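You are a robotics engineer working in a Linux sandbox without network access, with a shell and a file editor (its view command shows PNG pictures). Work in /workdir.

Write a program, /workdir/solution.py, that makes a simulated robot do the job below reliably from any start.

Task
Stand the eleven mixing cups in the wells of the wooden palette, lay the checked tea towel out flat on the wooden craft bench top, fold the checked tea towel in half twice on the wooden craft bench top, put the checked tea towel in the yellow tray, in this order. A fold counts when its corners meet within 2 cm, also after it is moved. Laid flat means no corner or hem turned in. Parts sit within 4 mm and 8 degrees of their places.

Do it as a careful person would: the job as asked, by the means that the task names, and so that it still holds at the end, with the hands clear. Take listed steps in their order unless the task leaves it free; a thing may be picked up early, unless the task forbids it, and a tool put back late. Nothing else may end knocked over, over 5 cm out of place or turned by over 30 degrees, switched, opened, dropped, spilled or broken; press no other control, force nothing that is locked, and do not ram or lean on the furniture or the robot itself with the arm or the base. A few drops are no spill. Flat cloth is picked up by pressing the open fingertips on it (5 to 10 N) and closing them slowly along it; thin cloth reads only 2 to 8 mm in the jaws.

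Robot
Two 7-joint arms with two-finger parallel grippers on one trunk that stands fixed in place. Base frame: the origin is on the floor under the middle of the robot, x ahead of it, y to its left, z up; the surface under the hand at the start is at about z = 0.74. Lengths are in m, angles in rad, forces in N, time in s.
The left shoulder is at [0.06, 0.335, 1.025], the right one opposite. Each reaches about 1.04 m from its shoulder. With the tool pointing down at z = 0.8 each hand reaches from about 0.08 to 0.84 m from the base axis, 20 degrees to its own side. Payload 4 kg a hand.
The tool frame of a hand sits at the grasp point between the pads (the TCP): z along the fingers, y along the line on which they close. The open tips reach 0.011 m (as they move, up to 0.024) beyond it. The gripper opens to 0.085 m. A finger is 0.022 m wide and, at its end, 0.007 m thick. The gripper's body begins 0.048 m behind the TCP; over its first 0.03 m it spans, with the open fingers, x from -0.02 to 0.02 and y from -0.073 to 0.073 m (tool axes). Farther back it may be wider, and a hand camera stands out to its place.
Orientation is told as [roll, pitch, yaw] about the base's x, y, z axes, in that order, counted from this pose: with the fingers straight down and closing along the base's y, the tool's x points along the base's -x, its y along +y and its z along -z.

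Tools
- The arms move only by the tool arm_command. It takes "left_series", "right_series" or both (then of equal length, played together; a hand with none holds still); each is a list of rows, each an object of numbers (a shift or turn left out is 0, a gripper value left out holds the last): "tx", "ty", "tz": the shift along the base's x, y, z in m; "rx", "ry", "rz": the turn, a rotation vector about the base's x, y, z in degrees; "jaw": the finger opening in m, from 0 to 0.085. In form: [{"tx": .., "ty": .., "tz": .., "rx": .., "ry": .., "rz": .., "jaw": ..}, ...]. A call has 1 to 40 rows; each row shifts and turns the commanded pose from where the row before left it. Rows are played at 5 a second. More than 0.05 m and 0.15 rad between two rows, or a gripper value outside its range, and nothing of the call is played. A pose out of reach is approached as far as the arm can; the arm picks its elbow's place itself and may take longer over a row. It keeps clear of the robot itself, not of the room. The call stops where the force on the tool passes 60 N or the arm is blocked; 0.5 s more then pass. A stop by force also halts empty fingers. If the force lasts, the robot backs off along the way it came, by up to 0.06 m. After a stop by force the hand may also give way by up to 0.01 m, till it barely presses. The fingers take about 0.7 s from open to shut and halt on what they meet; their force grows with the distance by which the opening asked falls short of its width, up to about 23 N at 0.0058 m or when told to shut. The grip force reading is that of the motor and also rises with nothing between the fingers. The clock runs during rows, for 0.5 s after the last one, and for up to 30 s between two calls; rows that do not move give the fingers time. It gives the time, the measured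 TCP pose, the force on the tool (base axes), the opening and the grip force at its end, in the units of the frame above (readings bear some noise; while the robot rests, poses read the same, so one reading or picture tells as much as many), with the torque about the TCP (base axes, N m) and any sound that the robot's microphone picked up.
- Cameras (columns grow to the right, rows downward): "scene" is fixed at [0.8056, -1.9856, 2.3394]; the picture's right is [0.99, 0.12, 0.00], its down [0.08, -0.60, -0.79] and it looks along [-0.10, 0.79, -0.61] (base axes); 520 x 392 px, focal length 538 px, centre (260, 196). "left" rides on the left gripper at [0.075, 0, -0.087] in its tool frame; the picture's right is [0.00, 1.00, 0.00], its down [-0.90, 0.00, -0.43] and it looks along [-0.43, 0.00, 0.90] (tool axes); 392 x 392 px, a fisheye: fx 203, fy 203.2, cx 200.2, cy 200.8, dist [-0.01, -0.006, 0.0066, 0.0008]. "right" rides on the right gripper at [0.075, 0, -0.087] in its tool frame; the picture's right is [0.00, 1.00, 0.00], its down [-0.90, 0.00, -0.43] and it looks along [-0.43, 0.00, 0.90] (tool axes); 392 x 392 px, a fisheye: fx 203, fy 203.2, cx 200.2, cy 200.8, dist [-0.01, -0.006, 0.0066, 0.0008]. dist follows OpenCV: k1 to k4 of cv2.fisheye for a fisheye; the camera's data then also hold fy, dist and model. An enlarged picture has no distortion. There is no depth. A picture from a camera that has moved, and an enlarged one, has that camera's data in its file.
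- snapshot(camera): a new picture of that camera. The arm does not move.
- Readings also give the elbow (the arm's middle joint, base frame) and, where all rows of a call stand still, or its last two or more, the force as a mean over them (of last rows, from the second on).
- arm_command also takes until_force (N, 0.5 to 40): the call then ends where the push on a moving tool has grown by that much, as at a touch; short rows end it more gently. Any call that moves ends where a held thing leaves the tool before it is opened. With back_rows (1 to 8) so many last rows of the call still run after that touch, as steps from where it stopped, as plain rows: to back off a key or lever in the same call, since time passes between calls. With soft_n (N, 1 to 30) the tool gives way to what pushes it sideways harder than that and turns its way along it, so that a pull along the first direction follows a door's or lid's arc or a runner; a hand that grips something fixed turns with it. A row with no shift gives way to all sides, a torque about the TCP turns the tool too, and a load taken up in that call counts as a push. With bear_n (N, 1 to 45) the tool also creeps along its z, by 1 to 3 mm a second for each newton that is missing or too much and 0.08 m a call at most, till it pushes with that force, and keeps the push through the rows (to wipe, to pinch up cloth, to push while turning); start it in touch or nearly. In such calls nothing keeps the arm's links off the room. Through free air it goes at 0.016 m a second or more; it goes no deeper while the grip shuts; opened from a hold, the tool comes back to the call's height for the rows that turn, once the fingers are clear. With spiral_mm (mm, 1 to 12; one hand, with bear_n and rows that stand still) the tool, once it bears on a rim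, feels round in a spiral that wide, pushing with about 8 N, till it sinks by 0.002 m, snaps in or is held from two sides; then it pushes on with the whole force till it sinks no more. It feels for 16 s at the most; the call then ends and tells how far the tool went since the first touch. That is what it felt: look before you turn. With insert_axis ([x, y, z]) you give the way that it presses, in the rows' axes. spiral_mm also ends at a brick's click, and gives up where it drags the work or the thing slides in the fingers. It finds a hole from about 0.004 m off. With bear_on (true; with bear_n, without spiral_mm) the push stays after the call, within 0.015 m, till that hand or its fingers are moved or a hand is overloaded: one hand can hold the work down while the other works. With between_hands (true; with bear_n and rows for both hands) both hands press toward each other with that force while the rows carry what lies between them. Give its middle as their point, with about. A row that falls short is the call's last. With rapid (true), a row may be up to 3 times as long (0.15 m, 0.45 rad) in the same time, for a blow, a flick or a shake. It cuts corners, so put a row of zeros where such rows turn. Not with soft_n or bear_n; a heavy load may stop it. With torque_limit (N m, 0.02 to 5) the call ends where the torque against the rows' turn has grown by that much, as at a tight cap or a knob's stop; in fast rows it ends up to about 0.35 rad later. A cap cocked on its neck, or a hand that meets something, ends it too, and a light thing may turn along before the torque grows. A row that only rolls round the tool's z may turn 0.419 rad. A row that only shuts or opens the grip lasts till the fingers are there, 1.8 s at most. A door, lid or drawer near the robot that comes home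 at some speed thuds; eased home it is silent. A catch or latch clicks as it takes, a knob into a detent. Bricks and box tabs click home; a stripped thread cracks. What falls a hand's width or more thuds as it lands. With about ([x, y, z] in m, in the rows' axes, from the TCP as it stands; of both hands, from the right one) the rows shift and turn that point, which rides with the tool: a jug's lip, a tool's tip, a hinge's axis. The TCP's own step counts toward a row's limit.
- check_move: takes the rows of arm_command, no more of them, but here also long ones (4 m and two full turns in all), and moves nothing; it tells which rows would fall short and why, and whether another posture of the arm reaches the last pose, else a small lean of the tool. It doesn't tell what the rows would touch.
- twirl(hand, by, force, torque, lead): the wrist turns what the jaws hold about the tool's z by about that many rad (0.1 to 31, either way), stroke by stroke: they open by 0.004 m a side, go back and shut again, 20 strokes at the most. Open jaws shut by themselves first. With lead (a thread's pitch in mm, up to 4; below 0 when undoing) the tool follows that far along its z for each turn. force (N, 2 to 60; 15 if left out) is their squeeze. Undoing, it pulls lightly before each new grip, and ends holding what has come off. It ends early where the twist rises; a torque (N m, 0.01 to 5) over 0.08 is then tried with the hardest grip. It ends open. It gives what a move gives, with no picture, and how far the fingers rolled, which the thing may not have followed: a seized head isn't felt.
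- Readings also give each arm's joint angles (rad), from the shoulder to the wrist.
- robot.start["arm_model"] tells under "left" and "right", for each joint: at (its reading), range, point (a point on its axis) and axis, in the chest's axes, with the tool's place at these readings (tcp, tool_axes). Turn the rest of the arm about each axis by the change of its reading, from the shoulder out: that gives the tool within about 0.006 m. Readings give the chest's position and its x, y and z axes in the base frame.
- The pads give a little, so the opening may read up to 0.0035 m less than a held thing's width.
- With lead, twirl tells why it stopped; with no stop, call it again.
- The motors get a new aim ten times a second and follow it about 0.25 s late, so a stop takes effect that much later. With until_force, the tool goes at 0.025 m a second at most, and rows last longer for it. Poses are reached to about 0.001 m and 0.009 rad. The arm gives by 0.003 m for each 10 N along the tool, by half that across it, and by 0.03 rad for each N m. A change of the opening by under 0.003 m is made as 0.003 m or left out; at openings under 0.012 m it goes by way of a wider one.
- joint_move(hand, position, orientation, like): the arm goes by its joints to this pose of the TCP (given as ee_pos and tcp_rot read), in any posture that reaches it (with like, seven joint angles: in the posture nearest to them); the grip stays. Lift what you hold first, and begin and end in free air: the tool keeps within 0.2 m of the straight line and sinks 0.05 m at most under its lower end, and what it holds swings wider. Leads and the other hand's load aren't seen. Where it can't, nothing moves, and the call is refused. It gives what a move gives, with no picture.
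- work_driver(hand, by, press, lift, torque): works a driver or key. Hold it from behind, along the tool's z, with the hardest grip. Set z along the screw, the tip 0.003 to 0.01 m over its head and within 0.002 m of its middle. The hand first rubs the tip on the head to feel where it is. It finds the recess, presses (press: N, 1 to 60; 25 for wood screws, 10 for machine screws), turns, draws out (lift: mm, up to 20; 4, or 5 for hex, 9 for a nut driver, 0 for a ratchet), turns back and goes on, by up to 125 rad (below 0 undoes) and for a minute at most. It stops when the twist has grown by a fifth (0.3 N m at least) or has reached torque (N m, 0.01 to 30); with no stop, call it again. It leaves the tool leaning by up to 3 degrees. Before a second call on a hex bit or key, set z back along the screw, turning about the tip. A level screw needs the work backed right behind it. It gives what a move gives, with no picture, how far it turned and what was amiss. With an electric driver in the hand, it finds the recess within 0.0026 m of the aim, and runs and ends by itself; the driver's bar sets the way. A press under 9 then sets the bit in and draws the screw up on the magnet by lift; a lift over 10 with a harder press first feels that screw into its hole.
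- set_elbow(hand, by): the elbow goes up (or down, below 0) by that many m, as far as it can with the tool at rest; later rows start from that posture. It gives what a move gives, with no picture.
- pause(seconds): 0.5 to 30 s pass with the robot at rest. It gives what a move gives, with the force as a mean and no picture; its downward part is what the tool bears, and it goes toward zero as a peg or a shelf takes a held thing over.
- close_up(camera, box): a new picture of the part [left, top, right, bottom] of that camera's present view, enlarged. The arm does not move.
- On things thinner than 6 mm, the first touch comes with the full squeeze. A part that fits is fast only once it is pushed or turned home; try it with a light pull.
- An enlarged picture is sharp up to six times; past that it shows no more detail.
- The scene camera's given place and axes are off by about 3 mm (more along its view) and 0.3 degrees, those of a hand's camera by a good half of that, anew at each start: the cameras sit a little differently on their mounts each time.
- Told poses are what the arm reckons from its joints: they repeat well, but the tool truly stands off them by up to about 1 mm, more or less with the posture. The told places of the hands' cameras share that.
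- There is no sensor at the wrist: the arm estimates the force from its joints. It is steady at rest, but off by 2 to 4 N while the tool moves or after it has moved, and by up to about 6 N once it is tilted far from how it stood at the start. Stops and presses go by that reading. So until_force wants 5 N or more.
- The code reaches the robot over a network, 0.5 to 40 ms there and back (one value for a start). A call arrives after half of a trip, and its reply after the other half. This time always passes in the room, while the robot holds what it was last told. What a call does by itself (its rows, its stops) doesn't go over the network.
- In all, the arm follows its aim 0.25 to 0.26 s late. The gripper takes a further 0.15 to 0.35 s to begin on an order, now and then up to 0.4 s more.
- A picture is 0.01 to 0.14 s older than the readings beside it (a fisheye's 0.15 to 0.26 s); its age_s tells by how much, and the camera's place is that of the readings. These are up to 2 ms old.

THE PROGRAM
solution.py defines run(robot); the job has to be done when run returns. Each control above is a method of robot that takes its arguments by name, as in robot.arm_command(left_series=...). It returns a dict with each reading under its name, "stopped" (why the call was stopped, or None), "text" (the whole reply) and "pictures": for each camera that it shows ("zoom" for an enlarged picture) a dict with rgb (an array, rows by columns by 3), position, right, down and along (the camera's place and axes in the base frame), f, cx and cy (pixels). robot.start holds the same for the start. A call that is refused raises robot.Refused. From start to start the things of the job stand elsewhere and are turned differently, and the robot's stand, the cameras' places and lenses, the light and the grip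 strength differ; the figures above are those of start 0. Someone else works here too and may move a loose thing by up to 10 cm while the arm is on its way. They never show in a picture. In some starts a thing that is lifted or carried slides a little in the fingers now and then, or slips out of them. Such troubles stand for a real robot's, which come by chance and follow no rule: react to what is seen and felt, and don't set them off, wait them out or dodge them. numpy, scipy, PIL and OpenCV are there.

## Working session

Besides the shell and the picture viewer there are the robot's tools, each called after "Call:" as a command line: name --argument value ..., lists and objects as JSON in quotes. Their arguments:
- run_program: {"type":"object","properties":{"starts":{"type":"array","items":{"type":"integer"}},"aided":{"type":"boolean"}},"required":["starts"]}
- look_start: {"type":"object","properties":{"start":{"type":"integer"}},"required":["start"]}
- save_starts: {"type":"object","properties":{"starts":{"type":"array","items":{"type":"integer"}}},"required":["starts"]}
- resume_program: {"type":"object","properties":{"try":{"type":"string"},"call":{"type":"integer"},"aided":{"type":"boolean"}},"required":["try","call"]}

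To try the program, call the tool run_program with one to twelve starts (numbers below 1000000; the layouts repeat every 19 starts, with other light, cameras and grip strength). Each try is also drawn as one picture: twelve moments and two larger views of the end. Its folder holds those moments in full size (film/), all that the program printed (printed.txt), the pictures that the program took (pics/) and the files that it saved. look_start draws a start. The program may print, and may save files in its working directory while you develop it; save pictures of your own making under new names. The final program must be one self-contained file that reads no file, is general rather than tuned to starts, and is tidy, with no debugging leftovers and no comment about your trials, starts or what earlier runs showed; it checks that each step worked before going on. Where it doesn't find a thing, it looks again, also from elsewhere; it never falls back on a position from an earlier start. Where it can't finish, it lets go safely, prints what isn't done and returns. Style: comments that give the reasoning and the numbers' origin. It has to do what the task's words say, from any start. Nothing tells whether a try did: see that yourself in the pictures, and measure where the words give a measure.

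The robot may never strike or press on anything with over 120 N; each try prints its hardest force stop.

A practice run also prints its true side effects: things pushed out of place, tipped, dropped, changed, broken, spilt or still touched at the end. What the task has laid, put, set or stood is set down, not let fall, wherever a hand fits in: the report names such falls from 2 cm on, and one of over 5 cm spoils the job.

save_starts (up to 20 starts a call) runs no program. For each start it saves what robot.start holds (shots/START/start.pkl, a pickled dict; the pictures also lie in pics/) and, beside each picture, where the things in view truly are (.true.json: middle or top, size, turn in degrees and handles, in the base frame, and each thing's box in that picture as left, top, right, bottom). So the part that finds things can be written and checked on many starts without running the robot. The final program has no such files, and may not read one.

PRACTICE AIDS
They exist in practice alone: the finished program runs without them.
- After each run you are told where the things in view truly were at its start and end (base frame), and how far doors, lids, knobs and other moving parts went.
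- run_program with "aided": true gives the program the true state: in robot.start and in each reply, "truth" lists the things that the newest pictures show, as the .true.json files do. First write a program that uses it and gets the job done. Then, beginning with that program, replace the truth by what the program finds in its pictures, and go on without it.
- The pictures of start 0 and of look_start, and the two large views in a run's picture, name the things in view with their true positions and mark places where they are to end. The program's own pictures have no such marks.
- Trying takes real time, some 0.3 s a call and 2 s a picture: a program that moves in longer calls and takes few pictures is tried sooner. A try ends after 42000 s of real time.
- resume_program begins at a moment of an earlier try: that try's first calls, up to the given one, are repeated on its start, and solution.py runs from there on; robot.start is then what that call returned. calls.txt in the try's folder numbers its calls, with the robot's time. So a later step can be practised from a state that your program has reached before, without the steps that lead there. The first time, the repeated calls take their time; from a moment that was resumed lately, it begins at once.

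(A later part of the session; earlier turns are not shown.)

```bash
cd /workdir && cat src/p3*.py src/p4*.py
```

```text
# ----------------------------------------------------------------------------------------
# The bench, the green board and the tray. Their sizes are measured, their places are not
# known beforehand.
# ----------------------------------------------------------------------------------------

BOARD_SIZE, BOARD_Z = (0.35, 0.27), BENCH_Z + 0.011
TRAY_SIZE, TRAY_FLOOR_Z, TRAY_RIM_Z = (0.27, 0.22), BENCH_Z + 0.004, BENCH_Z + 0.024
TRAY_YELLOWNESS = 0.55  # the tray's is above 0.65, the woods' below 0.45 even in the shade


@dataclass
class Rectangle:
    centre: np.ndarray
    angle: float  # of the long side
    size: tuple

    @classmethod
    def around(cls, points):
        centre, size, angle = cv2.minAreaRect(np.asarray(points, np.float32) * 1000)
        if size[0] < size[1]:
            size, angle = size[::-1], angle + 90
        return cls(np.array(centre) / 1000, wrap(angle, period=180), tuple(np.array(size) / 1000))

    @property
    def axes(self):
        return np.array([direction(self.angle), direction(self.angle + 90)])

    @property
    def corners(self):
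        signs = np.array([[-1, -1], [1, -1], [1, 1], [-1, 1]])
        return self.centre + (signs * self.size / 2) @ self.axes

    @property
    def leftward(self):
        """Its axis that is nearest to the base's y, and its length along that."""
        side = np.argmax(np.abs(self.axes[:, 1]))
        return self.axes[side] * np.sign(self.axes[side, 1]), self.size[side]

    def outside(self, xy):
        """How far points lie beyond the sides; negative inside."""
        local = (np.asarray(xy)[..., :2] - self.centre) @ self.axes.T
        return np.max(np.abs(local) - np.array(self.size) / 2, axis=-1)


def board_mask(view):
    """The board has a redness of -0.23, and everything else on the bench none or more."""
    green = opened(view.seen & (view.redness < -0.12) & (view.yellowness > 0.0), 1)
    return largest_part(closed(green, 0.02 / view.cell))


def tray_mask(view):
    yellow = view.seen & (view.yellowness > TRAY_YELLOWNESS) & (view.redness < 0.4)
    return ndimage.binary_fill_holes(largest_part(opened(yellow, 2)))


def find_rectangle(eyes, hand, name, mask_of, size, z, near=None):
    """Find a coloured rectangle of known size: look, move over what shows of it and look
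    again until it shows whole. Where nothing shows, the hand searches its side of the bench."""
    side = SIDE[hand]
    search = [(0.48, 0.33 * side), (0.48, 0.05 * side), (0.62, 0.33 * side), (0.40, 0.45 * side)]
    spot = search.pop(0) if near is None else near
    for _ in range(8):
        eyes.arms.move({hand: viewing_pose(hand, spot, 0.43)}, jaw=JAW_MAX, rapid=True)
        view = TopView([eyes.snapshot(hand)], np.subtract(spot, (0.3, 0.45)),
                       np.add(spot, (0.3, 0.45)), z, 0.0015)
        mask = mask_of(view)
        if view.area(mask) > 0.1 * size[0] * size[1]:
            found = Rectangle.around(view.outline(mask))
            log(name, found)  # DEV
            whole = np.abs(np.subtract(found.size, size)).max() < 0.02
            if whole and np.linalg.norm(found.centre - spot) < 0.06:
                return Rectangle(found.centre, found.angle, size), view
            if np.linalg.norm(found.centre - spot) > 0.01:
                spot = found.centre
                continue
        if not search:
            break
        spot = search.pop(0)
    raise Trouble(f"the {name} was not found")


def find_board(eyes, near=None):
    return find_rectangle(eyes, "right", "green board", board_mask, BOARD_SIZE, BOARD_Z, near)


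def find_tray(eyes, near=None):
    return find_rectangle(eyes, "left", "yellow tray", tray_mask, TRAY_SIZE, TRAY_RIM_Z, near)


def near_edge(view):
    """The least x of the bench top in a view; the floor before it is grey."""
    wood = view.seen & (view.yellowness > WOOD_COLOUR[1] / 2) & (view.redness > 0.03)
    xy = view.at_level(view.xy[opened(wood, 0.006 / view.cell)], BENCH_Z)
    return np.percentile(xy[:, 0], 0.5)


def follow_tray(eyes, tray):
    """Where the tray is now, from as much of it as the left hand sees from where it stands:
    somebody may have moved it while the arm was on its way."""
    view = TopView([eyes.snapshot("left")], tray.centre - 0.3, tray.centre + 0.3, TRAY_RIM_Z, 0.003)
    uncovered = view.seen & (view.yellowness > WOOD_COLOUR[1] - 0.05)
    xy, yellow = view.xy[uncovered], view.yellowness[uncovered] > TRAY_YELLOWNESS
    before = np.array([*tray.centre, tray.angle])

    def agreement(fit):
        inside = np.clip(0.5 - Rectangle(fit[:2], fit[2], TRAY_SIZE).outside(xy) / 0.01, 0, 1)
        # What the picture does not decide stays as it was.
        return -np.abs(inside - yellow).sum() - np.abs(fit - before) @ [1000, 1000, 2]

    fit = climb(agreement, before, [0.03, 0.03, 5])
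    log('follow tray', fit - before)  # DEV
    return Rectangle(fit[:2], fit[2], TRAY_SIZE) if np.linalg.norm(fit[:2] - tray.centre) > 0.012 else tray


def slide_tray(eyes, tray, goal):
    """Take the tray by the middle of its right-hand wall, slide its centre to `goal` and
    return where it is then seen."""
    arms = eyes.arms
    for _ in range(5):
        if np.linalg.norm(tray.centre - goal) < 0.012:
            return tray
        heading = wrap(tray.angle, period=90)
        half = tray.size[1 if abs(wrap(heading - tray.angle, period=180)) < 45 else 0] / 2
        wall = tray.centre - (half - 0.002) * direction(heading + 90)  # the wall is 3 mm thick
        grip = tool_pose(at_height(wall, TRAY_FLOOR_Z + 0.009), heading, offset=SHUT_TIP)
        arms.move({"left": shifted(grip, z=0.07)}, jaw=0.024, rapid=True)
        if follow_tray(eyes, tray) is tray:
            arms.move({"left": shifted(grip, z=0.02)})
            if arms.move({"left": grip}, until_force=10):
                arms.set_jaws(["left"], 0, 0, 0)
                if 0.001 < arms.opening("left") < 0.006:
                    arms.shift(["left"], *(goal - tray.centre), step=0.02)
                arms.set_jaws(["left"], 0.02)
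        arms.shift(["left"], z=0.07)
        tray, _ = find_tray(eyes, goal)
    raise Trouble("the tray did not slide to where it should")
# ----------------------------------------------------------------------------------------
# Seeing the palette and the cups. All sizes were measured in top views.
# ----------------------------------------------------------------------------------------

PALETTE_SIZE, PALETTE_Z = (0.21, 0.148), BOARD_Z + 0.014
WELL_RADIUS, WELL_FLOOR_Z = 0.017, PALETTE_Z - 0.009
# Three staggered rows, along the palette's long and short side.
WELLS = np.array([(0.052 * (i - (count - 1) / 2), 0.048 * row)
                  for row, count in ((-1, 4), (0, 3), (1, 4)) for i in range(count)])
CUP_HEIGHT, RIM_RADIUS, MOUTH_RADIUS, BASE_RADIUS, CHAMFER = 0.026, 0.017, 0.01475, 0.0155, 0.002
CIRCLE = direction(np.arange(0, 360, 7.5)).T
GREY = 0.1  # a cup's colour lies within 0.04 of grey, the wood's and the board's 0.2 from it


@dataclass
class Cup:
    centre: np.ndarray
    tilt: float = 0.0     # 0 standing, 90 lying, 180 upside down
    towards: float = 0.0  # the bearing of its mouth

    @classmethod
    def resting(cls, xy, support_z, tilt=0.0, towards=0.0):
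        cup = cls(at_height(xy, support_z), tilt, towards)
        cup.centre[2] += cup.height_above_support
        return cup

    @property
    def axis(self):
        up, level = direction(self.tilt)
        return at_height(level * direction(self.towards), up)

    @property
    def height_above_support(self):
        """Of its centre."""
        up, level = np.abs(direction(self.tilt))
        return CUP_HEIGHT / 2 * up + BASE_RADIUS * level

    def ring(self, radius, height):
        """A circle round its axis, at this height above its base."""
        level = at_height(direction(self.towards + 90), 0.0)
        return (self.centre + (height - CUP_HEIGHT / 2) * self.axis
                + radius * CIRCLE @ [np.cross(level, self.axis), level])


class CupPicture:
    """A close-up in which a cup is known by its edges. Its colours tell little: it is glossy,
    and mirrors the board or the wood."""

    def __init__(self, picture, near):
        self.picture = picture
        self.scale = picture["f"] / camera_coordinates(picture, near)[2]  # pixels a metre
        redness, yellowness, brightness = colours(picture["rgb"], picture["cast"], self.scale / 4000)
        self.layers = np.dstack([2 * redness, 2 * yellowness, brightness])

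    def steps_across(self, points, gap, shifts):
        """The change of colour from inside to outside, all round the outline of these points."""
        hull = cv2.convexHull(np.float32(project(self.picture, points)))[:, 0]
        hull = np.vstack([hull, hull[:1]])
        passed = np.cumsum([0, *np.linalg.norm(np.diff(hull, axis=0), axis=1)])
        marks = np.linspace(0, passed[-1], 81)
        marks = np.transpose([np.interp(marks, passed, coordinate) for coordinate in hull.T])
        outward = np.diff(marks, axis=0)[:, ::-1] * [1, -1] * (gap * self.scale * 80 / passed[-1])
        middles = (marks[1:] + marks[:-1]) / 2 + shifts[:, None]
        inner, outer = (cv2.remap(self.layers, np.float32(middles + step), None, cv2.INTER_LINEAR,
                                  borderMode=cv2.BORDER_REPLICATE) for step in (-outward, outward))
        return outer - inner

    def likeness(self, cup, gap, shifts=((0.0, 0.0, 0.0),)):
        """For each shift of the cup, the part of its outline that shows. If its mouth faces the
        camera, a bright rim adds to that, and the lack of one counts against it."""
        shifts = project(self.picture, cup.centre + shifts) - project(self.picture, cup.centre)
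        body = np.vstack([cup.ring(RIM_RADIUS, CUP_HEIGHT), cup.ring(BASE_RADIUS, CHAMFER),
                          cup.ring(BASE_RADIUS - CHAMFER, 0.0)])
        outline = np.tanh(np.linalg.norm(self.steps_across(body, gap, shifts), axis=-1) / 0.35)
        mouth = cup.ring(MOUTH_RADIUS, CUP_HEIGHT)
        facing = unit(self.picture["position"] - mouth.mean(axis=0)) @ cup.axis
        rim = np.tanh(self.steps_across(mouth, gap, shifts)[..., 2] / 0.25) - 0.25
        return outline.mean(axis=1) + np.clip(3 * facing, 0, 1) * rim.mean(axis=1)

    def is_grey(self, cup):
        pixels = np.float32([project(self.picture, cup.ring(0.006, CUP_HEIGHT - 0.006))])
        colour = np.median(cv2.remap(self.layers, pixels, None, cv2.INTER_LINEAR)[0], axis=0)
        return np.linalg.norm(colour[:2] / 2) < GREY

    def best_match(self, guesses):
        """The cup that best fits the picture within 18 mm of one of these, and its likeness."""
        def posed(fit):
            return Cup(fit[:3], min(np.linalg.norm(fit[3:]), 180), bearing(fit[3:]))

        steps = np.arange(-0.018, 0.019, 0.0015)
        shifts = at_height(list(itertools.product(steps, steps)), 0.0)
        rough = []
        for cup in guesses:
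            scores = self.likeness(cup, 0.0012, shifts)
            rough.append((scores.max(), *cup.centre + shifts[scores.argmax()],
                          *cup.tilt * direction(cup.towards)))
        matches = []
        for fit in np.array(sorted(rough)[-5:])[:, 1:]:
            for gap in (0.001, 0.0004):
                fit = climb(lambda fit, gap=gap: self.likeness(posed(fit), gap)[0], fit,
                            gap * np.array([1, 1, 3, 6000, 6000]))
            cup = posed(fit)
            matches.append((cup, self.likeness(cup, 0.0006)[0] * self.is_grey(cup)))
        return max(matches, key=lambda match: match[1])

    def cup_near(self, xy, support_z):
        """The cup near a point, however it stands or lies; None if there is none. A real one has
        a likeness of 0.8 or more, and of 1.2 or more if its mouth shows."""
        guesses = [Cup.resting(xy, support_z, tilt, towards)
                   for tilt, step in ((0, 360), (30, 30), (88, 15), (180, 360))
                   for towards in range(0, 360, step)]
        cup, likeness = self.best_match(guesses[:1])
        if likeness < 1.2 or cup.tilt > 10:
            cup, likeness = self.best_match(guesses)
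        log('    fit', np.round(xy, 3), cup, round(likeness, 2))  # DEV
        return cup if likeness > 0.6 else None


def well_centres(palette):
    return palette.centre + WELLS @ palette.axes


def fit_wells(eyes, guess, heading):
    """The palette's pose from the shaded edges of its empty wells, and by how much the camera
    is lower than told, which makes them look too large."""
    eyes.arms.move({"right": viewing_pose("right", guess.centre, 0.22, heading)}, rapid=True)
    low, high = guess.centre - 0.11, guess.centre + 0.11
    pictures = [eyes.snapshot("right"), *eyes.tiles("right", low, high, PALETTE_Z)]
    view = TopView(pictures, low, high, PALETTE_Z, 0.0005)
    shade = cv2.GaussianBlur(view.brightness, (0, 0), 0.0006 / view.cell)
    empty = WELLS[view.sample(view.yellowness, well_centres(guess)) > GREY]
    if not empty.size:
        return guess, 0.0

    def contrast(fit, gap):
        centres = fit[:2] + fit[3] * empty @ Rectangle(fit[:2], fit[2], PALETTE_SIZE).axes
        inner, outer = (view.sample(shade, centres[:, None] + (fit[3] * WELL_RADIUS + d) * CIRCLE)
                        for d in (-gap, gap))
        return np.tanh((outer - inner) / 0.15).mean()

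    fit = np.array([*guess.centre, guess.angle, 1.0])
    for gap in (0.005, 0.001):
        fit = climb(lambda fit, gap=gap: contrast(fit, gap), fit, [gap, gap, 400 * gap, 5 * gap])
    log('wells', len(empty), fit, contrast(fit, 0.001))  # DEV
    if contrast(fit, 0.001) < 0.4:
        raise Trouble("the palette's wells were not found")
    return Rectangle(fit[:2], fit[2], PALETTE_SIZE), (view.eye[2] - PALETTE_Z) * (1 - 1 / fit[3])


def palette_on(board, view):
    """Roughly: the largest patch of wood on the green board."""
    wood = (board.outside(view.xy) < -0.006) & (view.redness > 0.09) & (view.yellowness > 0.12)
    patch = largest_part(closed(opened(wood, 0.003 / view.cell), 0.02 / view.cell))
    if view.area(patch) < 0.5 * np.prod(PALETTE_SIZE):
        raise Trouble("the palette was not found")
    return Rectangle.around(view.at_level(view.outline(patch), PALETTE_Z))


def calibrate(eyes, guess):
    """Find how the right camera sits on its mount, which may be off by more than a cup's
    1.5 mm of play in its well, and return the palette's pose. Seen from opposite headings, the
    palette is displaced by that error in opposite ways."""
    (first, second), lower = zip(*(fit_wells(eyes, guess, heading) for heading in (90, -90)))
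    error = at_height((second.centre - first.centre) / 2, np.mean(lower))
    eyes.mount_error["right"] += error @ tool_axes(eyes.arms.pose("right"))
    log('mount error', eyes.mount_error["right"])  # DEV
    return Rectangle((first.centre + second.centre) / 2, (first.angle + second.angle) / 2,
                     PALETTE_SIZE)


def grey_spots(view, edge_x):
    """Where there may be cups: the middles of small pale patches that show whole. Patches with
    red in them belong to the towel, and the floor is darker than a cup that hangs over it."""
    bright = view.brightness > np.median(view.brightness[view.seen]) - 0.4
    pale = view.seen & (view.yellowness < GREY) & (view.redness > -GREY)
    pale &= view.xy[..., 0] > edge_x - 0.025 * bright
    labels, count = ndimage.label(opened(pale, 0.0045 / view.cell))
    cut_off = set(labels[ndimage.binary_dilation(~view.seen, iterations=2)])
    spots = []
    for patch in (labels == label for label in range(1, count + 1) if label not in cut_off):
        if view.area(patch) < 0.006 and view.redness[patch].max() < 0.3:
            depth = ndimage.distance_transform_edt(patch) * view.cell
            while depth.max() > 0.0055:
                spots.append(view.xy.reshape(-1, 2)[depth.argmax()])
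                depth[np.linalg.norm(view.xy - spots[-1], axis=-1) < 0.028] = 0
    return [view.at_level(spot, BOARD_Z + CUP_HEIGHT / 2) for spot in spots]
```

```bash
cd /workdir && cat src/p5*.py src/p6*.py
```

```text
# ----------------------------------------------------------------------------------------
# Standing the cups in the wells, with the right hand
# ----------------------------------------------------------------------------------------

CUP_OPENING = 0.048    # 7 mm to spare on either side of the rim
CUP_SQUEEZE = 0.02     # well under the cup's width, so that empty jaws read differently
CUP_RELEASE = 0.041    # no wider, for the neighbouring rims are only 18 mm away
# The pads close about a point 5 mm from the cup's centre towards its mouth, and the tips
# reach 7 mm past it. That keeps them 3 mm or more off the palette and the board.
GRIP_ON_AXIS = 0.005
GRIP_IN_TOOL = (0.0, 0.0, tip_length(2 * RIM_RADIUS) - 0.007)
LEAN_RANGE = -30, 60   # beyond these the camera or the gripper's body would touch the board


@dataclass
class CupGrip:
    cup: Cup
    heading: float
    lean: float
    righted: float = 0.0  # by how much its tilt is to be lessened

    @property
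    def pose(self):
        return tool_pose(self.cup.centre + GRIP_ON_AXIS * self.cup.axis, self.heading, self.lean,
                         offset=GRIP_IN_TOOL)

    @property
    def mouth_sign(self):
        """1 if the mouth points to the camera's side of the hand, else -1."""
        return 1 if abs(wrap(self.cup.towards - self.heading)) < 90 else -1

    def moved(self, xy, support_z, heading):
        """The same hold with the cup righted and resting somewhere else."""
        cup = Cup.resting(xy, support_z, self.cup.tilt - self.righted,
                          self.cup.towards + heading - self.heading)
        return CupGrip(cup, heading, self.lean + self.mouth_sign * self.righted)


def plan_grip(cup, others, palette):
    """The best way to take a cup. One that does not stand is taken across its axis, so that
    leaning the hand rights it; the last 25 degrees it tips upright by itself."""
    standing = cup.tilt == 0
    middle = azimuth("right", cup.centre)
    headings = range(-90, 91, 15) if standing else wrap(cup.towards + np.array([0, 180]), middle)
    options = []
    for heading, lean in itertools.product(headings, range(LEAN_RANGE[0], 35, 5)):
        grip = CupGrip(cup, heading, lean)
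        if abs(heading - middle) > 160 or not in_reach("right", grip.pose):
            continue
        swing = LEAN_RANGE[1] - lean if grip.mouth_sign > 0 else lean - LEAN_RANGE[0]
        # If it cannot be righted in one go, it is laid on its side on the board.
        grip.righted = min(swing, cup.tilt if cup.tilt - swing < 25 else max(cup.tilt - 90, 0))
        # The backs of the open fingers, which are up to 11 mm thick at the height of a rim.
        backs = np.array([(x, y) for x in (-0.011, 0, 0.011) for y in (-0.035, 0.035)])
        backs = cup.centre[:2] + backs @ [direction(heading), direction(heading + 90)]
        gaps = [np.linalg.norm(backs - other.centre[:2], axis=1).min() - RIM_RADIUS
                for other in others]
        if palette.outside(cup.centre) > 0:
            gaps.append(palette.outside(backs).min())
        crowding = max(0.0, 0.006 - min(gaps, default=1.0))
        cost = (cup.tilt - grip.righted + lean ** 2 / 40 + 0.02 * abs(heading) + 4000 * crowding)
        options.append((cost, grip))
    if not options:
        raise Trouble("a cup is out of reach")
    return min(options, key=lambda option: option[0])[1]


def distance_to_way(points, start, end):
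    along = unit(end - start)
    offsets = np.reshape(points, (-1, 2)) - start
    passed = np.clip(offsets @ along, 0, np.linalg.norm(end - start))
    return np.linalg.norm(offsets - np.outer(passed, along), axis=1)


class CupJob:
    def __init__(self, eyes):
        self.eyes, self.arms = eyes, eyes.arms
        self.board, view = find_board(eyes)
        self.edge_x = near_edge(view)
        self.palette = calibrate(eyes, palette_on(self.board, view))
        self.cups = []  # all that are known and not in the hand

    def from_well(self, xy):
        return np.linalg.norm(well_centres(self.palette) - xy[:2], axis=1).min()

    def support_z(self, xy):
        if self.palette.outside(xy) < 0:
            return WELL_FLOOR_Z if self.from_well(xy) < WELL_RADIUS else PALETTE_Z
        return BOARD_Z if self.board.outside(xy) < 0 else BENCH_Z

    def is_seated(self, cup):
        """A cup that has entered its well cannot jam; one that has not leans on the edge."""
        return (cup.tilt == 0 and self.from_well(cup.centre) < 0.0035
                and abs(cup.centre[2] - CUP_HEIGHT / 2 - WELL_FLOOR_Z) < 0.003)

    def look_at(self, xy):
        """The cup at a point, or None. Its apparent size tells its distance only within 3 %, so
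        an upright one is put on its support, along the line of sight to its rim."""
        near = at_height(xy, self.support_z(xy) + CUP_HEIGHT / 2)
        picture = self.eyes.close_up("right", xy - 0.04, xy + 0.04, near[2])
        dump('cup', pictures=[picture], guess=near)  # DEV
        cup = CupPicture(picture, near).cup_near(xy, self.support_z(xy))
        if cup is None:
            return None
        eye, rim = picture["position"], cup.centre + CUP_HEIGHT / 2 * cup.axis
        support_z = self.support_z(cup.centre)
        # Seen from right above, the wall is hidden, and the tilt is known only within 12 degrees.
        upright = cup.tilt < (7 if unit(eye - rim)[2] < 0.95 else 15)
        if upright and abs(rim[2] - CUP_HEIGHT - support_z) < 0.03 * (eye[2] - rim[2]):
            return Cup.resting(along_ray(eye, rim, support_z + CUP_HEIGHT), support_z)
        return Cup(cup.centre) if upright else cup

    def survey(self):
        """Find all the cups, if need be from several places round the board."""
        board, view = find_board(self.eyes, self.board.centre)
        if np.abs(board.corners - self.board.corners).max() > 0.008:  # somebody has moved it
            self.board = board
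            self.palette, _ = fit_wells(self.eyes, palette_on(board, view), 0)
        self.cups = []
        for offset in ((-0.05, 0), (0, 0.18), (-0.18, 0.1), (-0.1, -0.18), (0.15, -0.1), (0.1, 0.35)):
            spot = board.centre + offset
            self.arms.move({"right": viewing_pose("right", spot, 0.38, -90)}, rapid=True)
            view = TopView([self.eyes.snapshot("right")], spot - 0.35, spot + 0.35, BENCH_Z, 0.0015)
            dump('survey', pictures=[self.eyes.last['right'][0]], edge_x=self.edge_x)  # DEV
            for xy in grey_spots(view, self.edge_x):
                if board.outside(xy) < 0.08 + np.linalg.norm(offset) and self.room_at(xy) > 0.02:
                    cup = self.look_at(xy)
                    if cup and self.room_at(cup.centre) > 0.02:
                        self.cups.append(cup)
            if len(self.cups) >= len(WELLS):
                break
        log('survey', len(self.cups), sum(map(self.is_seated, self.cups)))  # DEV

    def room_at(self, xy):
        """The distance to the nearest cup's centre."""
        return min((np.linalg.norm(cup.centre[:2] - xy[:2]) for cup in self.cups), default=1.0)

    def holds_cup(self):
        return 0.024 < self.arms.opening("right") < 0.039

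    def check_hold(self):
        if not self.holds_cup():
            raise Slipped("the hand holds no cup")

    def take(self, cup):
        """Look from just above the grip until the cup is seen where the hand aims; take it."""
        self.cups = [other for other in self.cups if other is not cup]
        grip = plan_grip(cup, self.cups, self.palette)
        for _ in range(4):
            aimed = grip.pose
            self.arms.move({"right": shifted(aimed, z=0.055)}, jaw=0.06, rapid=True)
            cup = self.look_at(cup.centre[:2])
            if cup is None:
                raise Trouble("a cup is no longer where it was seen")
            grip = plan_grip(cup, self.cups, self.palette)
            if np.all(np.abs(grip.pose - aimed) < [0.006, 0.006, 0.006, 16, 6, 6]):
                break
        log('take', grip); dev_true_cup(cup)  # DEV
        self.arms.move({"right": shifted(grip.pose, z=0.035)}, jaw=CUP_OPENING)
        if not self.arms.move({"right": grip.pose}, until_force=10):
            raise Trouble("a finger met something on its way down to a cup")
        self.arms.set_jaws(["right"], 0.036, CUP_SQUEEZE)
        log('  holds', self.arms.opening('right'))  # DEV
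        self.check_hold()
        return grip

    def carry(self, grip, goal):
        """Bring the held cup to just above its goal, as low as the things on the way allow, so
        that it has not far to fall if it slips."""
        near = distance_to_way([cup.centre[:2] for cup in self.cups],
                               grip.cup.centre[:2], goal.cup.centre[:2]) < 0.048
        tops = [cup.centre[2] + cup.height_above_support
                for cup in itertools.compress(self.cups, near)]
        height = max([PALETTE_Z, *tops]) + CUP_HEIGHT / 2 + (0.016 if grip.cup.tilt else 0.008)
        height = max(height, grip.cup.centre[2] + 0.014)
        up, over = (shifted(hold.pose, z=height - hold.cup.centre[2]) for hold in (grip, goal))
        self.arms.move({"right": up}, step=0.02)
        self.arms.move({"right": over}, step=0.03)
        self.check_hold()

    def let_go(self):
        self.arms.set_jaws(["right"], CUP_RELEASE)
        self.arms.shift(["right"], z=0.05, step=0.02)

    def stand_in_well(self, grip, well):
        goal = grip.moved(well, WELL_FLOOR_Z, 0.0)
        self.carry(grip, goal)
        self.arms.move({"right": goal.pose}, step=0.004, until_force=6)
        log('  inserted', self.arms.pose('right') - goal.pose, self.arms.force('right'))  # DEV
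        if self.arms.pose("right")[2] > goal.pose[2] + 0.003:  # it bears on the well's edge
            self.arms.set_jaws(["right"], CUP_SQUEEZE, CUP_SQUEEZE, bear_n=6, spiral_mm=5)
            log('  spiral', self.arms.readings['text'][-300:], self.arms.pose('right') - goal.pose)  # DEV
        self.let_go()
        cup = self.look_at(well)
        if not (cup and self.is_seated(cup)):
            raise Trouble("a cup did not go into its well")
        log('  seated', cup.centre[:2] - well); dev_true_cup(cup)  # DEV
        self.cups.append(cup)

    def set_on_board(self, grip):
        """At the spot with the most room around it."""
        steps = np.linspace(-0.5, 0.5, 25)
        spots = np.array(list(itertools.product(steps, steps))) * BOARD_SIZE
        spots = self.board.centre + spots @ self.board.axes
        room = [-self.board.outside(spots), self.palette.outside(spots),
                [self.room_at(spot) - RIM_RADIUS for spot in spots]]
        goal = grip.moved(spots[np.argmax(np.min(room, axis=0))], BOARD_Z, -90.0)
        self.carry(grip, goal)
        self.arms.move({"right": goal.pose}, step=0.004, until_force=6)
        log('  set down', goal, self.arms.pose('right') - goal.pose, self.arms.force('right'))  # DEV
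        self.let_go()
        self.cups.append(goal.cup if goal.cup.tilt > 45 else Cup(goal.cup.centre))

    def free_hand(self):
        """After a failed step: a cup that is still held is set down where it is."""
        if self.holds_cup():
            depth = self.arms.pose("right")[2] - BENCH_Z - CUP_HEIGHT
            self.arms.shift(["right"], z=-depth, step=0.005, until_force=8)
            self.arms.set_jaws(["right"], CUP_RELEASE)
        if self.arms.pose("right")[2] < BENCH_Z + 0.12:
            self.arms.shift(["right"], z=0.06, step=0.02)

    def fill_wells(self):
        """The far wells first and the nearest cups first, so that the way stays clear. Cups that
        have fallen over come last, when there is room to right them on the board."""
        for _ in range(3 * len(WELLS)):
            loose = [cup for cup in self.cups if not self.is_seated(cup)]
            if not loose:
                return
            grip = self.take(min(loose, key=lambda cup: self.palette.outside(cup.centre)
                                 + (self.board.outside(cup.centre) > 0)))
            free = [well for well in well_centres(self.palette) if self.room_at(well) > 0.045]
            if grip.cup.tilt == 0 and free:
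                self.stand_in_well(grip, max(free, key=lambda well: well[0] - 0.1 * well[1]))
            else:
                self.set_on_board(grip)

    def do(self):
        for _ in range(15):
            try:
                self.free_hand()
                self.survey()
                if sum(map(self.is_seated, self.cups)) == len(WELLS):
                    return
                self.fill_wells()
            except Trouble as trouble:
                report(trouble)
        self.free_hand()
        raise Trouble(f"only {sum(map(self.is_seated, self.cups))} cups are seen in their wells")
# ----------------------------------------------------------------------------------------
# Seeing the towel
#
# It measures 8 x 6 checks. A pink stripe runs along two sides of every check, and stripes
# are red where they cross. So one corner has a stripe along both its hems, the opposite
# one along neither, and the other two along one hem each.
# ----------------------------------------------------------------------------------------

CHECK, STRIPE = 0.0488, 0.0145
TOWEL_LENGTH, TOWEL_WIDTH = 8 * CHECK, 6 * CHECK
TOWEL_DIAGONAL = np.hypot(TOWEL_LENGTH, TOWEL_WIDTH)
LAYER = 0.002
CLOTH_Z = BENCH_Z + LAYER
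# The pattern's misfit is 0.06 to 0.13 at a flat corner and up to 0.2 at a wavy one. Where a
# fold only looks like a corner, it is 0.22 or more.
REAL_MISFIT = 0.21


def stripe_at(distance):
    """1 on a stripe and 0 off it, at this distance from a striped hem; blurred like a picture."""
    off_middle = np.abs(wrap(distance - STRIPE / 2, period=CHECK))
    return np.clip(0.5 + (STRIPE / 2 - off_middle) / 0.004, 0.0, 1.0)


@dataclass
class Corner:
    """A point that juts out of the towel's outline."""
    point: np.ndarray
    hems: np.ndarray  # unit vectors along its two sides
    stripes: tuple    # for each, 1 if it sets out across a stripe, and -1 if across white
    misfit: float     # how unlike a real, flat corner it looks

    @property
    def real(self):
        return self.misfit < REAL_MISFIT

    @property
    def inward(self):
        return unit(self.hems.sum(axis=0))

    def facing(self, point):
        """The same corner, with that hem first which leads towards a point."""
        order = 1 if (self.hems[0] - self.hems[1]) @ (point - self.point) > 0 else -1
        return Corner(self.point, self.hems[::order], self.stripes[::order], self.misfit)


@dataclass
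class Hem:
    """A stretch of hem by which the towel can be lifted."""
    ends: tuple  # as corners that face each other; the first one is real
    length: float

    @property
    def flat(self):
        return self.ends[1].real


class TowelView(TopView):
    """A top view with the towel picked out."""

    def __init__(self, pictures, low, high, edge_x, z=CLOTH_Z):
        super().__init__(pictures, low, high, z, 0.001)
        usable = self.seen & (self.xy[..., 0] > edge_x)
        usable &= self.brightness > np.median(self.brightness[usable]) - 0.95  # no grippers
        # Wood is no more red than yellow; the squares are by 0.8, or by 0.5 when blurred.
        squares = opened(usable & (self.redness - self.yellowness > 0.35), 2)
        if self.area(squares) < STRIPE ** 2:
            raise Trouble("the towel is not in sight")
        # The cloth next to the red squares shows what its colours are in this light.
        beside = usable & (cv2.dilate(squares.astype(np.uint8), disc(12)) > 0)
        beside &= ~squares
        cloth_level = np.percentile(self.yellowness[beside], 35)
        paleness = np.clip((cloth_level + 0.16 - self.yellowness) / 0.12, 0.0, 1.0)
        pale = usable & (paleness > 0.5)
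        pale &= self.redness > np.percentile(self.redness[beside & pale], 15) - 0.17  # not green
        pale = opened(pale | squares, 2)
        self.cloth = ndimage.binary_fill_holes(largest_part(closed(pale, 2), squares))
        self.bare = usable & (paleness < 0.5)
        self.cover = cv2.GaussianBlur(np.float32(~self.bare | self.cloth), (0, 0), 1.5)
        # 0 for white, 1 for pink and 2 for red: the number of stripes at each place.
        white = np.percentile(self.redness[self.cloth], 25)
        self.stripes = np.interp(self.redness - white, [0.0, 0.165, 0.8], [0, 1, 2])
        self.edge = self.outline(self.cloth)
        self.centre = self.xy[self.cloth].mean(axis=0)
        self.cut_off = self.sample(ndimage.distance_transform_edt(self.seen), self.edge) < 6

    @cached_property
    def corners(self):
        """The sharp points of the outline, those most like a real corner first."""
        edge = ndimage.gaussian_filter1d(self.edge, 2.0, axis=0, mode="wrap")
        ahead, behind = np.roll(edge, -18, axis=0) - edge, np.roll(edge, 18, axis=0) - edge
        angles = np.degrees(np.arctan2(cross(ahead.T, behind.T), (ahead * behind).sum(axis=1)))
        angles %= 360
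        sharpest = angles == ndimage.minimum_filter1d(angles, 25, mode="wrap")
        sharpest &= ~self.cut_off
        found = [self.match_corner(edge[i], bearing(ahead[i]), bearing(ahead[i]) + angles[i])
                 for i in np.flatnonzero(sharpest & (angles < max(135, angles.min() + 15)))]
        if not found:
            raise Trouble("no tip of the towel shows")
        return sorted(found, key=lambda corner: corner.misfit)

    def match_pattern(self, guess, u, v, depth, phase=0.0):
        """Fit a patch of the pattern, and any bare bench beside it, near a guess. Its points
        lie u and v along the guess's hems, and `depth` inside the cloth's edge."""
        on_cloth, by_hem = depth > 0.002, (depth < 0.01) & (u + v < 0.045) & (depth.min() < 0)
        cover = np.clip(0.5 + depth[by_hem] / 0.004, 0.0, 1.0)
        pattern = stripe_at(guess.stripes[0] * (u + phase)) + stripe_at(guess.stripes[1] * v)

        def placed(fit):
            hems = direction([bearing(hem) for hem in guess.hems] + fit[2:4]).T
            return guess.point + fit[:2], hems

        def misfits(fit):
            point, hems = placed(fit)
            xy = point + (np.stack([u, v], axis=1) * (1 + fit[4:])) @ hems
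            return np.concatenate([
                (self.sample(self.stripes, xy) - pattern)[on_cloth] / np.sqrt(on_cloth.sum()),
                (self.sample(self.cover, xy[by_hem]) - cover) / np.sqrt(2 * by_hem.sum() + 1),
                # Cloth shears and wrinkles a little, but hardly stretches.
                [0.4 * hems[0] @ hems[1], *fit[4:]]])

        best = least_squares(misfits, np.zeros(6), x_scale=[0.002, 0.002, 4, 4, 0.05, 0.05],
                             max_nfev=20, ftol=1e-3)
        return Corner(*placed(best.x), guess.stripes, float(np.linalg.norm(best.fun)))

    def match_corner(self, point, first, second):
        """The kind of corner that best fits a point of the outline whose sides run at these
        bearings."""
        u, v = np.mgrid[-0.009:0.075:0.003, -0.009:0.075:0.003]
        u, v = u[u + v < 0.105], v[u + v < 0.105]
        square = direction((first + second) / 2 + np.array([-45, 45])).T
        corner = min((self.match_pattern(Corner(point, square, stripes, 0), u, v, np.minimum(u, v))
                      for stripes in itertools.product((1, -1), repeat=2)),
                     key=lambda match: match.misfit)
        # The pattern fits a corner whose very tip is turned in, but the outline stops short.
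        corner.misfit += 15 * max(np.linalg.norm(self.edge - corner.point, axis=1).min() - 0.005, 0)
        if not corner.real:
            corner.point, corner.hems = point, direction([first, second]).T
        return corner

    def follow_hem(self, corner):
        """Follow a real corner's first hem, half a check at a time, as far as the pattern fits,
        and yield the stretches that end beside the bare bench. If nothing lies across the hem,
        the one to the crumpled tip at its other end comes last."""
        u, v = (grid.ravel() for grid in np.mgrid[-0.058:-0.003:0.003, 0.003:0.058:0.003])
        length, stride = 1.5 * CHECK, CHECK / 2
        end = replace(corner, point=corner.point + length * corner.hems[0])
        while length < TOWEL_LENGTH - stride / 2:
            guess = replace(end, point=end.point + stride * end.hems[0])
            match = self.match_pattern(guess, u, v, v, length + stride)
            if match.misfit > 0.3 or np.linalg.norm(match.point - guess.point) > 0.008:
                break
            end, length = match, length + stride
            beside, within = [[-0.005, -0.01], [-0.03, -0.01]], [[-0.006, 0.006]]
            if end.real and self.is_bare(end.point + beside @ end.hems) \
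                    and not self.is_bare(end.point + within @ end.hems):
                yield Hem((corner, replace(end, hems=end.hems * [[-1], [1]])), length)
        for tip in self.corners:
            chord = tip.point - corner.point
            distance = np.linalg.norm(chord)
            if not tip.real and length < distance < TOWEL_LENGTH + 0.02 \
                    and chord @ corner.hems[0] > distance * np.cos(np.radians(14)):
                beside = np.linspace(corner.point, tip.point, 10) - 0.02 * corner.hems[1]
                if length > 0.6 * distance or self.is_bare(beside):
                    yield Hem((corner, tip), distance)

    def hem_middle(self, first, second):
        """The middle of the hem between two corners, by the pattern: a wrinkle displaces it."""
        better, other = sorted((first, second), key=lambda corner: corner.misfit)
        guess = replace(better.facing(other.point), point=(first.point + second.point) / 2)
        u, v = (grid.ravel() for grid in np.mgrid[-0.04:0.04:0.003, 0.004:0.07:0.003])
        match = self.match_pattern(guess, u, v, v)  # half a hem is a whole number of checks
        log('  middle', match.point - guess.point, match.misfit)  # DEV
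        return match.point if match.real else guess.point

    @cached_property
    def box(self):
        return Rectangle.around(self.edge)

    @cached_property
    def outer_corners(self):
        """The corners nearest to those of the box: near right, far right, far left, near left."""
        points = sorted(self.box.corners, key=lambda point: bearing(point - self.box.centre))
        return [min(self.corners, key=lambda corner, point=point: np.linalg.norm(corner.point - point))
                for point in points]

    @property
    def share(self):
        """How much of the towel's area it covers."""
        return self.area(self.cloth) / (TOWEL_LENGTH * TOWEL_WIDTH)

    def is_bare(self, points):
        return self.sample(self.cover, points).mean() < 0.25

    @cached_property
    def hems(self):
        """The best first: a whole hem, else the longest; a crumpled end counts against it."""
        def merit(hem):
            end = hem.ends[1]
            whole = hem.flat and self.is_bare(end.point + [[-0.01, 0.01], [-0.01, 0.03]] @ end.hems)
            return hem.length + CHECK * (hem.flat + 2 * whole - hem.flat * (hem.ends[0].misfit + end.misfit))

        found = [hem for corner in self.corners if corner.real for along in corner.hems
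                 for hem in self.follow_hem(corner.facing(corner.point + along))]
        return sorted(found, key=merit, reverse=True)
```

```bash
cd /workdir && cat src/p7*.py
```

```text
# ----------------------------------------------------------------------------------------
# Handling the towel
# ----------------------------------------------------------------------------------------

PINCH_FORCE = 9       # the upper end of the 5 to 10 N that flat cloth wants
PLEAT_OPENING = 0.04  # a narrower pinch raises too little cloth, a wider one bunches it
CORNER_INSET = 0.017  # half a finger's width, and 6 mm to spare
LEAST_SPAN = 0.21     # at 0.185 m the two cameras touch
HEM_FLAP = 0.049      # from the hem to the inner finger; the outer one is just on the cloth


@dataclass
class Lane:
    """The free strip of bench between the board and the tray."""
    edge_x: float
    right_y: float
    tray: Rectangle

    @property
    def left_y(self):
        return self.tray.corners[:, 1].min()

    @property
    def middle(self):
        return np.array([self.place(TOWEL_LENGTH)[0], (self.right_y + self.left_y) / 2])

    def place(self, depth):
        """Where the flat towel's centre belongs if it measures `depth` along x: clear of the
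        bench's edge and the robot, within reach of upright hands, and next to the board."""
        spare = (TOWEL_LENGTH - depth) / 4
        return np.array([max(self.edge_x + 0.025, 0.36) + spare + depth / 2,
                         self.right_y + 0.04 + TOWEL_LENGTH / 2])

    def has_room(self, point):
        """Whether a finger can come down here, on the bench or in the tray."""
        in_lane = self.right_y + 0.01 < point[1] < self.left_y + 0.1 and point[0] > self.edge_x + 0.008
        from_tray = self.tray.outside(point)
        return from_tray < -0.018 or (in_lane and from_tray > 0.015)


@dataclass
class Grip:
    """Where a hand pinches up a pleat."""
    hand: str
    point: np.ndarray
    along: np.ndarray   # the pleat's direction; the cloth hangs straight if it faces the other hand
    inward: np.ndarray  # from the hem into the cloth; zero where there is no hem to go by
    opening: float
    flap: float = 0.0   # the cloth between the hem and the inner finger
    heading: float = None  # if the hand is to keep it; else it turns to face the other hand
    lean: int = 0       # towards the heading, as far as the reach allows
    step: float = 0.0   # how much higher the inner finger stands than the outer one
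    travel: tuple = (0.0, 0.0)  # how far it is to slide, for which it needs reach too

    @classmethod
    def on_hem(cls, hand, hem_point, along, cloth_point, opening, flap):
        """One finger behind the other as seen from the hem."""
        inward = np.sign(cross(along, cloth_point - hem_point)) * direction(bearing(along) + 90)
        return cls(hand, hem_point + (flap - opening / 2) * inward, along, inward, opening, flap)

    @classmethod
    def on_tip(cls, hand, corner):
        """Crosswise, where the tip is wide enough for both fingers. This crumples it, but
        takes hold of any number of layers."""
        return cls(hand, corner.point + 0.04 * corner.inward, corner.inward, np.zeros(2), 0.055)

    @classmethod
    def on_corner(cls, hand, corner):
        if not corner.real:
            return cls.on_tip(hand, corner)
        along, across = corner.hems
        return cls.on_hem(hand, corner.point + CORNER_INSET * along, along, corner.point + across,
                          PLEAT_OPENING, HEM_FLAP)

    def fingers(self):
        """Where the two open tips come down."""
        out = (self.opening + FINGER_THICKNESS) / 2 * direction(bearing(self.along) + 90)
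        return self.point + [out, -out]

    def headings(self):
        """The heading for pinching, and the one that turns the pleat to the other hand. The
        camera goes on the inner side unless the wrist's range of 175 degrees forbids it."""
        if self.heading is not None:
            return self.heading, self.heading
        for flip in (0, 180):
            facing = (flip - 90) * SIDE[self.hand]
            heading = wrap(bearing(self.along) + flip, facing)
            if abs(heading - azimuth(self.hand, self.point)) < 155:
                break
        return heading, facing

    def pose(self, height):
        """With the open tips this high over the bench. Both tips must press alike, so the hand
        may lean only about the line on which they close."""
        heading = self.headings()[0]
        slope = np.degrees(self.step / (self.opening + FINGER_THICKNESS)) * self.inward
        for lean in sorted(range(-30, 35, 5), key=lambda lean: abs(lean - self.lean)):
            z = BENCH_Z + height + self.step / 2 + FINGER_WIDTH / 2 * abs(direction(lean)[1])
            swing = lean * direction(heading) + slope
            pose = tool_pose(at_height(self.point, z), heading, np.linalg.norm(swing), bearing(swing),
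                             (0, 0, tip_length(self.opening)))
            if in_reach(self.hand, pose) and in_reach(self.hand, shifted(pose, *self.travel)):
                return pose
        raise Trouble(f"the {self.hand} hand cannot pinch at {np.round(self.point, 2)}")


class ClothHands:
    """What the hands can do with the towel."""

    def __init__(self, eyes, lane):
        self.eyes, self.arms, self.lane = eyes, eyes.arms, lane
        self.held = {}
        self.track = lane.middle[1]  # the y between the hands while they hold the towel spread

    def rest(self, hand):
        self.arms.move({hand: resting_pose(hand, -90 * SIDE[hand])}, rapid=True)

    def look(self, spot=None, height=0.43, z=CLOTH_Z):
        """A sharp top view of the whole towel, which is searched for if it is not at the spot.
        The right camera is the calibrated one, but only the left one gets over the tray."""
        lane = self.lane
        search = [lane.middle, lane.tray.centre, lane.middle - [0, 0.3], lane.middle + [0.2, 0]]
        spot = search.pop(0) if spot is None else spot
        for centred in (False, True):
            view = None
            while view is None:
                hand = "left" if spot[1] > lane.left_y - 0.05 else "right"
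                hand = OTHER[hand] if hand in self.held else hand
                poses = {hand: viewing_pose(hand, spot, height, -90 * SIDE[hand])}
                if not self.held:
                    poses[OTHER[hand]] = resting_pose(OTHER[hand], 90 * SIDE[hand])
                self.arms.move(poses, jaw=JAW_MAX, rapid=True)
                pictures = [self.eyes.snapshot(hand)]
                try:
                    view = TowelView(pictures, (lane.edge_x - 0.02, spot[1] - 0.4),
                                     (1.0, spot[1] + 0.4), lane.edge_x)
                except Trouble:
                    if self.held or not search:
                        raise
                    spot = search.pop(0)
            low, high = view.edge.min(axis=0) - 0.025, view.edge.max(axis=0) + 0.025
            if self.held or centred or not view.cut_off.any():
                break
            spot = (low + high + view.edge[view.cut_off].mean(axis=0)) / 3
        pictures += self.eyes.tiles(hand, low, high, z)
        view = TowelView(pictures, low, high, lane.edge_x, z)
        dev_towel(view, pictures, lane)  # DEV
        return view

    def can_pinch(self, grips):
        try:
            paths = {grip.hand: [grip.pose(0.09), grip.pose(0.0)] for grip in grips}
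        except Trouble:
            return False
        if len(grips) == 2 and clearance({hand: path[-1] for hand, path in paths.items()}) < 0.015:
            return False
        fingers = np.vstack([grip.fingers() for grip in grips])
        return all(map(self.lane.has_room, fingers)) and self.arms.can_move(paths)

    def approach(self, grips):
        self.arms.move({grip.hand: grip.pose(0.09) for grip in grips}, rapid=True,
                       jaw={grip.hand: grip.opening for grip in grips})
        self.arms.move({grip.hand: [grip.pose(0.025), grip.pose(0.012), grip.pose(0.005)]
                        for grip in grips})

    def slide(self, grips, *shifts):
        """Press the open tips on the cloth and slide it: it clings to them better than to the
        bench. Each of the shifts holds one vector for each grip, counted from its start."""
        self.approach(grips)
        hands = [grip.hand for grip in grips]
        self.arms.set_jaws(hands, *[grips[0].opening] * 3, bear_n=6)
        self.arms.move({hand: [shifted(self.arms.aim[hand], *shift) for shift in path]
                        for hand, *path in zip(hands, *shifts)}, step=0.015, bear_n=6)
        log('slid', [self.arms.force(h) for h in hands])  # DEV
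        self.arms.shift(hands, z=0.08)

    def pinch(self, grips):
        """Press the open tips on the cloth and shut them slowly. The hand moves inward as
        they shut, so that the inner finger stands still and pins the towel where it lies."""
        arms = self.arms
        self.approach(grips)
        steps = round(max(grip.opening for grip in grips) / 0.005)
        series = {}
        for grip in grips:
            x, y = map(float, grip.inward * grip.opening / 2 / steps)
            # A row without any shift would wait a second for the fingers.
            closing = [{"jaw": width, "tx": x, "ty": y, "tz": -0.0001}
                       for width in np.linspace(grip.opening, 0, steps + 1)[1:].tolist()]
            series[f"{grip.hand}_series"] = [{"jaw": grip.opening}] * 6 + closing + [{"jaw": 0}] * 3
        arms.call("arm_command", **series, bear_n=PINCH_FORCE)
        for grip in grips:
            arms.resync(grip.hand)
            self.held[grip.hand] = grip
        log('pinched', [(g.hand, g.point, arms.opening(g.hand), arms.force(g.hand), arms.aim[g.hand][2]) for g in grips])  # DEV
        self.check_hold(0.0013)
        arms.shift([grip.hand for grip in grips], z=0.02, step=0.011)
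        log('  lifted', [arms.opening(g.hand) for g in grips])  # DEV
        self.check_hold(0.0013)

    def check_hold(self, least=0.0005):
        """A full pleat keeps the jaws 1.5 mm or more apart; empty, they read 0."""
        for hand in self.held:
            if self.arms.opening(hand) < least:
                raise Slipped(f"the {hand} hand holds no cloth")

    def let_go(self, hands):
        hands = list(hands)
        self.arms.set_jaws(hands, 0.055)
        for hand in hands:
            self.held.pop(hand, None)
        self.arms.shift(hands, z=0.08, step=0.025)

    def holding_pose(self, hand, xy, height):
        grip, point = self.held[hand], at_height(xy, BENCH_Z + height)
        if grip.lean:
            return tool_pose(point, grip.headings()[1], grip.lean, offset=SHUT_TIP)
        return reaching_pose(hand, point, grip.headings()[1], SHUT_TIP)

    def side_by_side(self, span, *stations):
        """Paths of both hands, a span apart, through stations given as (x, height)."""
        return {hand: [self.holding_pose(hand, (x, self.track + SIDE[hand] * span / 2), height)
                       for x, height in stations] for hand in HANDS}

    def carry(self, *stations):
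        """Take the middle between the holding hands through stations given as (point, height)."""
        tips = {hand: self.tip(hand)[:2] for hand in self.held}
        middle = np.mean(list(tips.values()), axis=0)
        self.arms.move({hand: [self.holding_pose(hand, point + tip - middle, height)
                               for point, height in stations] for hand, tip in tips.items()}, step=0.02)
        log('  tips', [self.tip(h) for h in self.held], [self.arms.opening(h) for h in self.held]); log_towel('carried')  # DEV
        self.check_hold()

    def lay_layers(self, start, end, hanging, floor=0.0):
        """Lay down layers that hang this low, while the hands go from `start` to `end`. The way
        sets out shallow, so that the hems are brushed backwards as they touch and do not buckle."""
        way = unit(end - start)
        self.carry((start, floor + hanging + 0.035), (start + 0.02 * way, floor + hanging + 0.006),
                   (start + 0.08 * way, floor + hanging - 0.025),
                   (end - 0.02 * way, floor + 0.028), (end, floor + 0.013))
        self.let_go(self.held)

    def tip(self, hand):
        pose = self.arms.pose(hand)
        return pose[:3] + tool_axes(pose) @ SHUT_TIP

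    def span(self):
        return np.linalg.norm(self.tip("left") - self.tip("right"))

    def trail(self, hand):
        """Let the towel hang from one hand, so that a corner is lowest, and draw it across the
        lane on a shallow slope: friction rolls that corner out flat. Returns the way drawn."""
        side, y = SIDE[hand], self.lane.middle[1]
        start = np.array([0.74, y - 0.13 * side])
        end = np.array([max(self.lane.edge_x + 0.03, 0.33), y + 0.22 * side])
        clear = TOWEL_DIAGONAL + 0.03
        self.arms.move({hand: [self.holding_pose(hand, self.lane.middle, 0.3),
                               self.holding_pose(hand, start, clear)]})
        log_towel('hang')  # DEV
        self.arms.move({hand: [self.holding_pose(hand, start, clear - 0.06),
                               self.holding_pose(hand, (start + end) / 2, 0.31),
                               self.holding_pose(hand, end, 0.18)]}, step=0.035)
        self.check_hold()
        return start, end

    def hang(self, way, span):
        """Lift the towel clear with both hands, at the place from which it will be laid. The
        hands swing into line about their middle, so that they keep their distance."""
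        middle = self.lane.middle[0]
        top = (middle - 0.24 if way > 0 else middle + 0.27, TOWEL_LENGTH)
        paths = self.side_by_side(span, (middle, 0.25), top)
        halfway = {hand: (self.arms.aim[hand] + paths[hand][0]) / 2 for hand in HANDS}
        apart = (halfway["left"] - halfway["right"])[:3]
        for hand in HANDS:
            paths[hand].insert(0, shifted(halfway[hand], *SIDE[hand] * (span * unit(apart) - apart) / 2))
        self.arms.move(paths)
        self.check_hold()

    def stretch(self, way):
        """Hang the towel and draw it taut; returns a span at which it is just slack again."""
        self.hang(way, max(self.span() - 0.015, LEAST_SPAN))
        more = (TOWEL_DIAGONAL - self.span()) / 2
        self.arms.move({hand: self.holding_pose(hand, self.tip(hand)[:2] + [0, SIDE[hand] * more], TOWEL_LENGTH)
                        for hand in HANDS}, step=0.005, until_force=6)
        log('  stretched', self.span(), self.arms.force('left'), self.arms.force('right')); log_towel()  # DEV
        self.check_hold()
        return max(self.span() - 0.012, LEAST_SPAN)

    def lay(self, way, span, depth, end):
        """Lay down the towel, which hangs `depth` low, while the hands move to x = `end`: away
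        from the robot (way 1) or towards it (way -1)."""
        start = self.tip("left")[0]
        var = dev_choice('lay')  # DEV
        last = [(end - way * 0.03, 0.025), (end, 0.009)] if var == 0 else [(end + way * 0.02, 0.028), (end + way * 0.01, 0.012), (end - way * 0.008, 0.004)]
        self.arms.move(self.side_by_side(span, (start, depth - 0.02), *last), step=0.03)
        log_towel('laid')  # DEV
        self.check_hold()
        if var == 3:
            rows = [{"tz": -0.0001}] * 4 + [{"jaw": w, "tx": way * 0.004} for w in (0.012, 0.02, 0.028, 0.036, 0.044, 0.052)] + [{"tx": way * 0.004}] * 2
            self.arms.call("arm_command", left_series=rows, right_series=rows, bear_n=5)
            for hand in HANDS: self.arms.resync(hand)
        self.let_go(HANDS)
```

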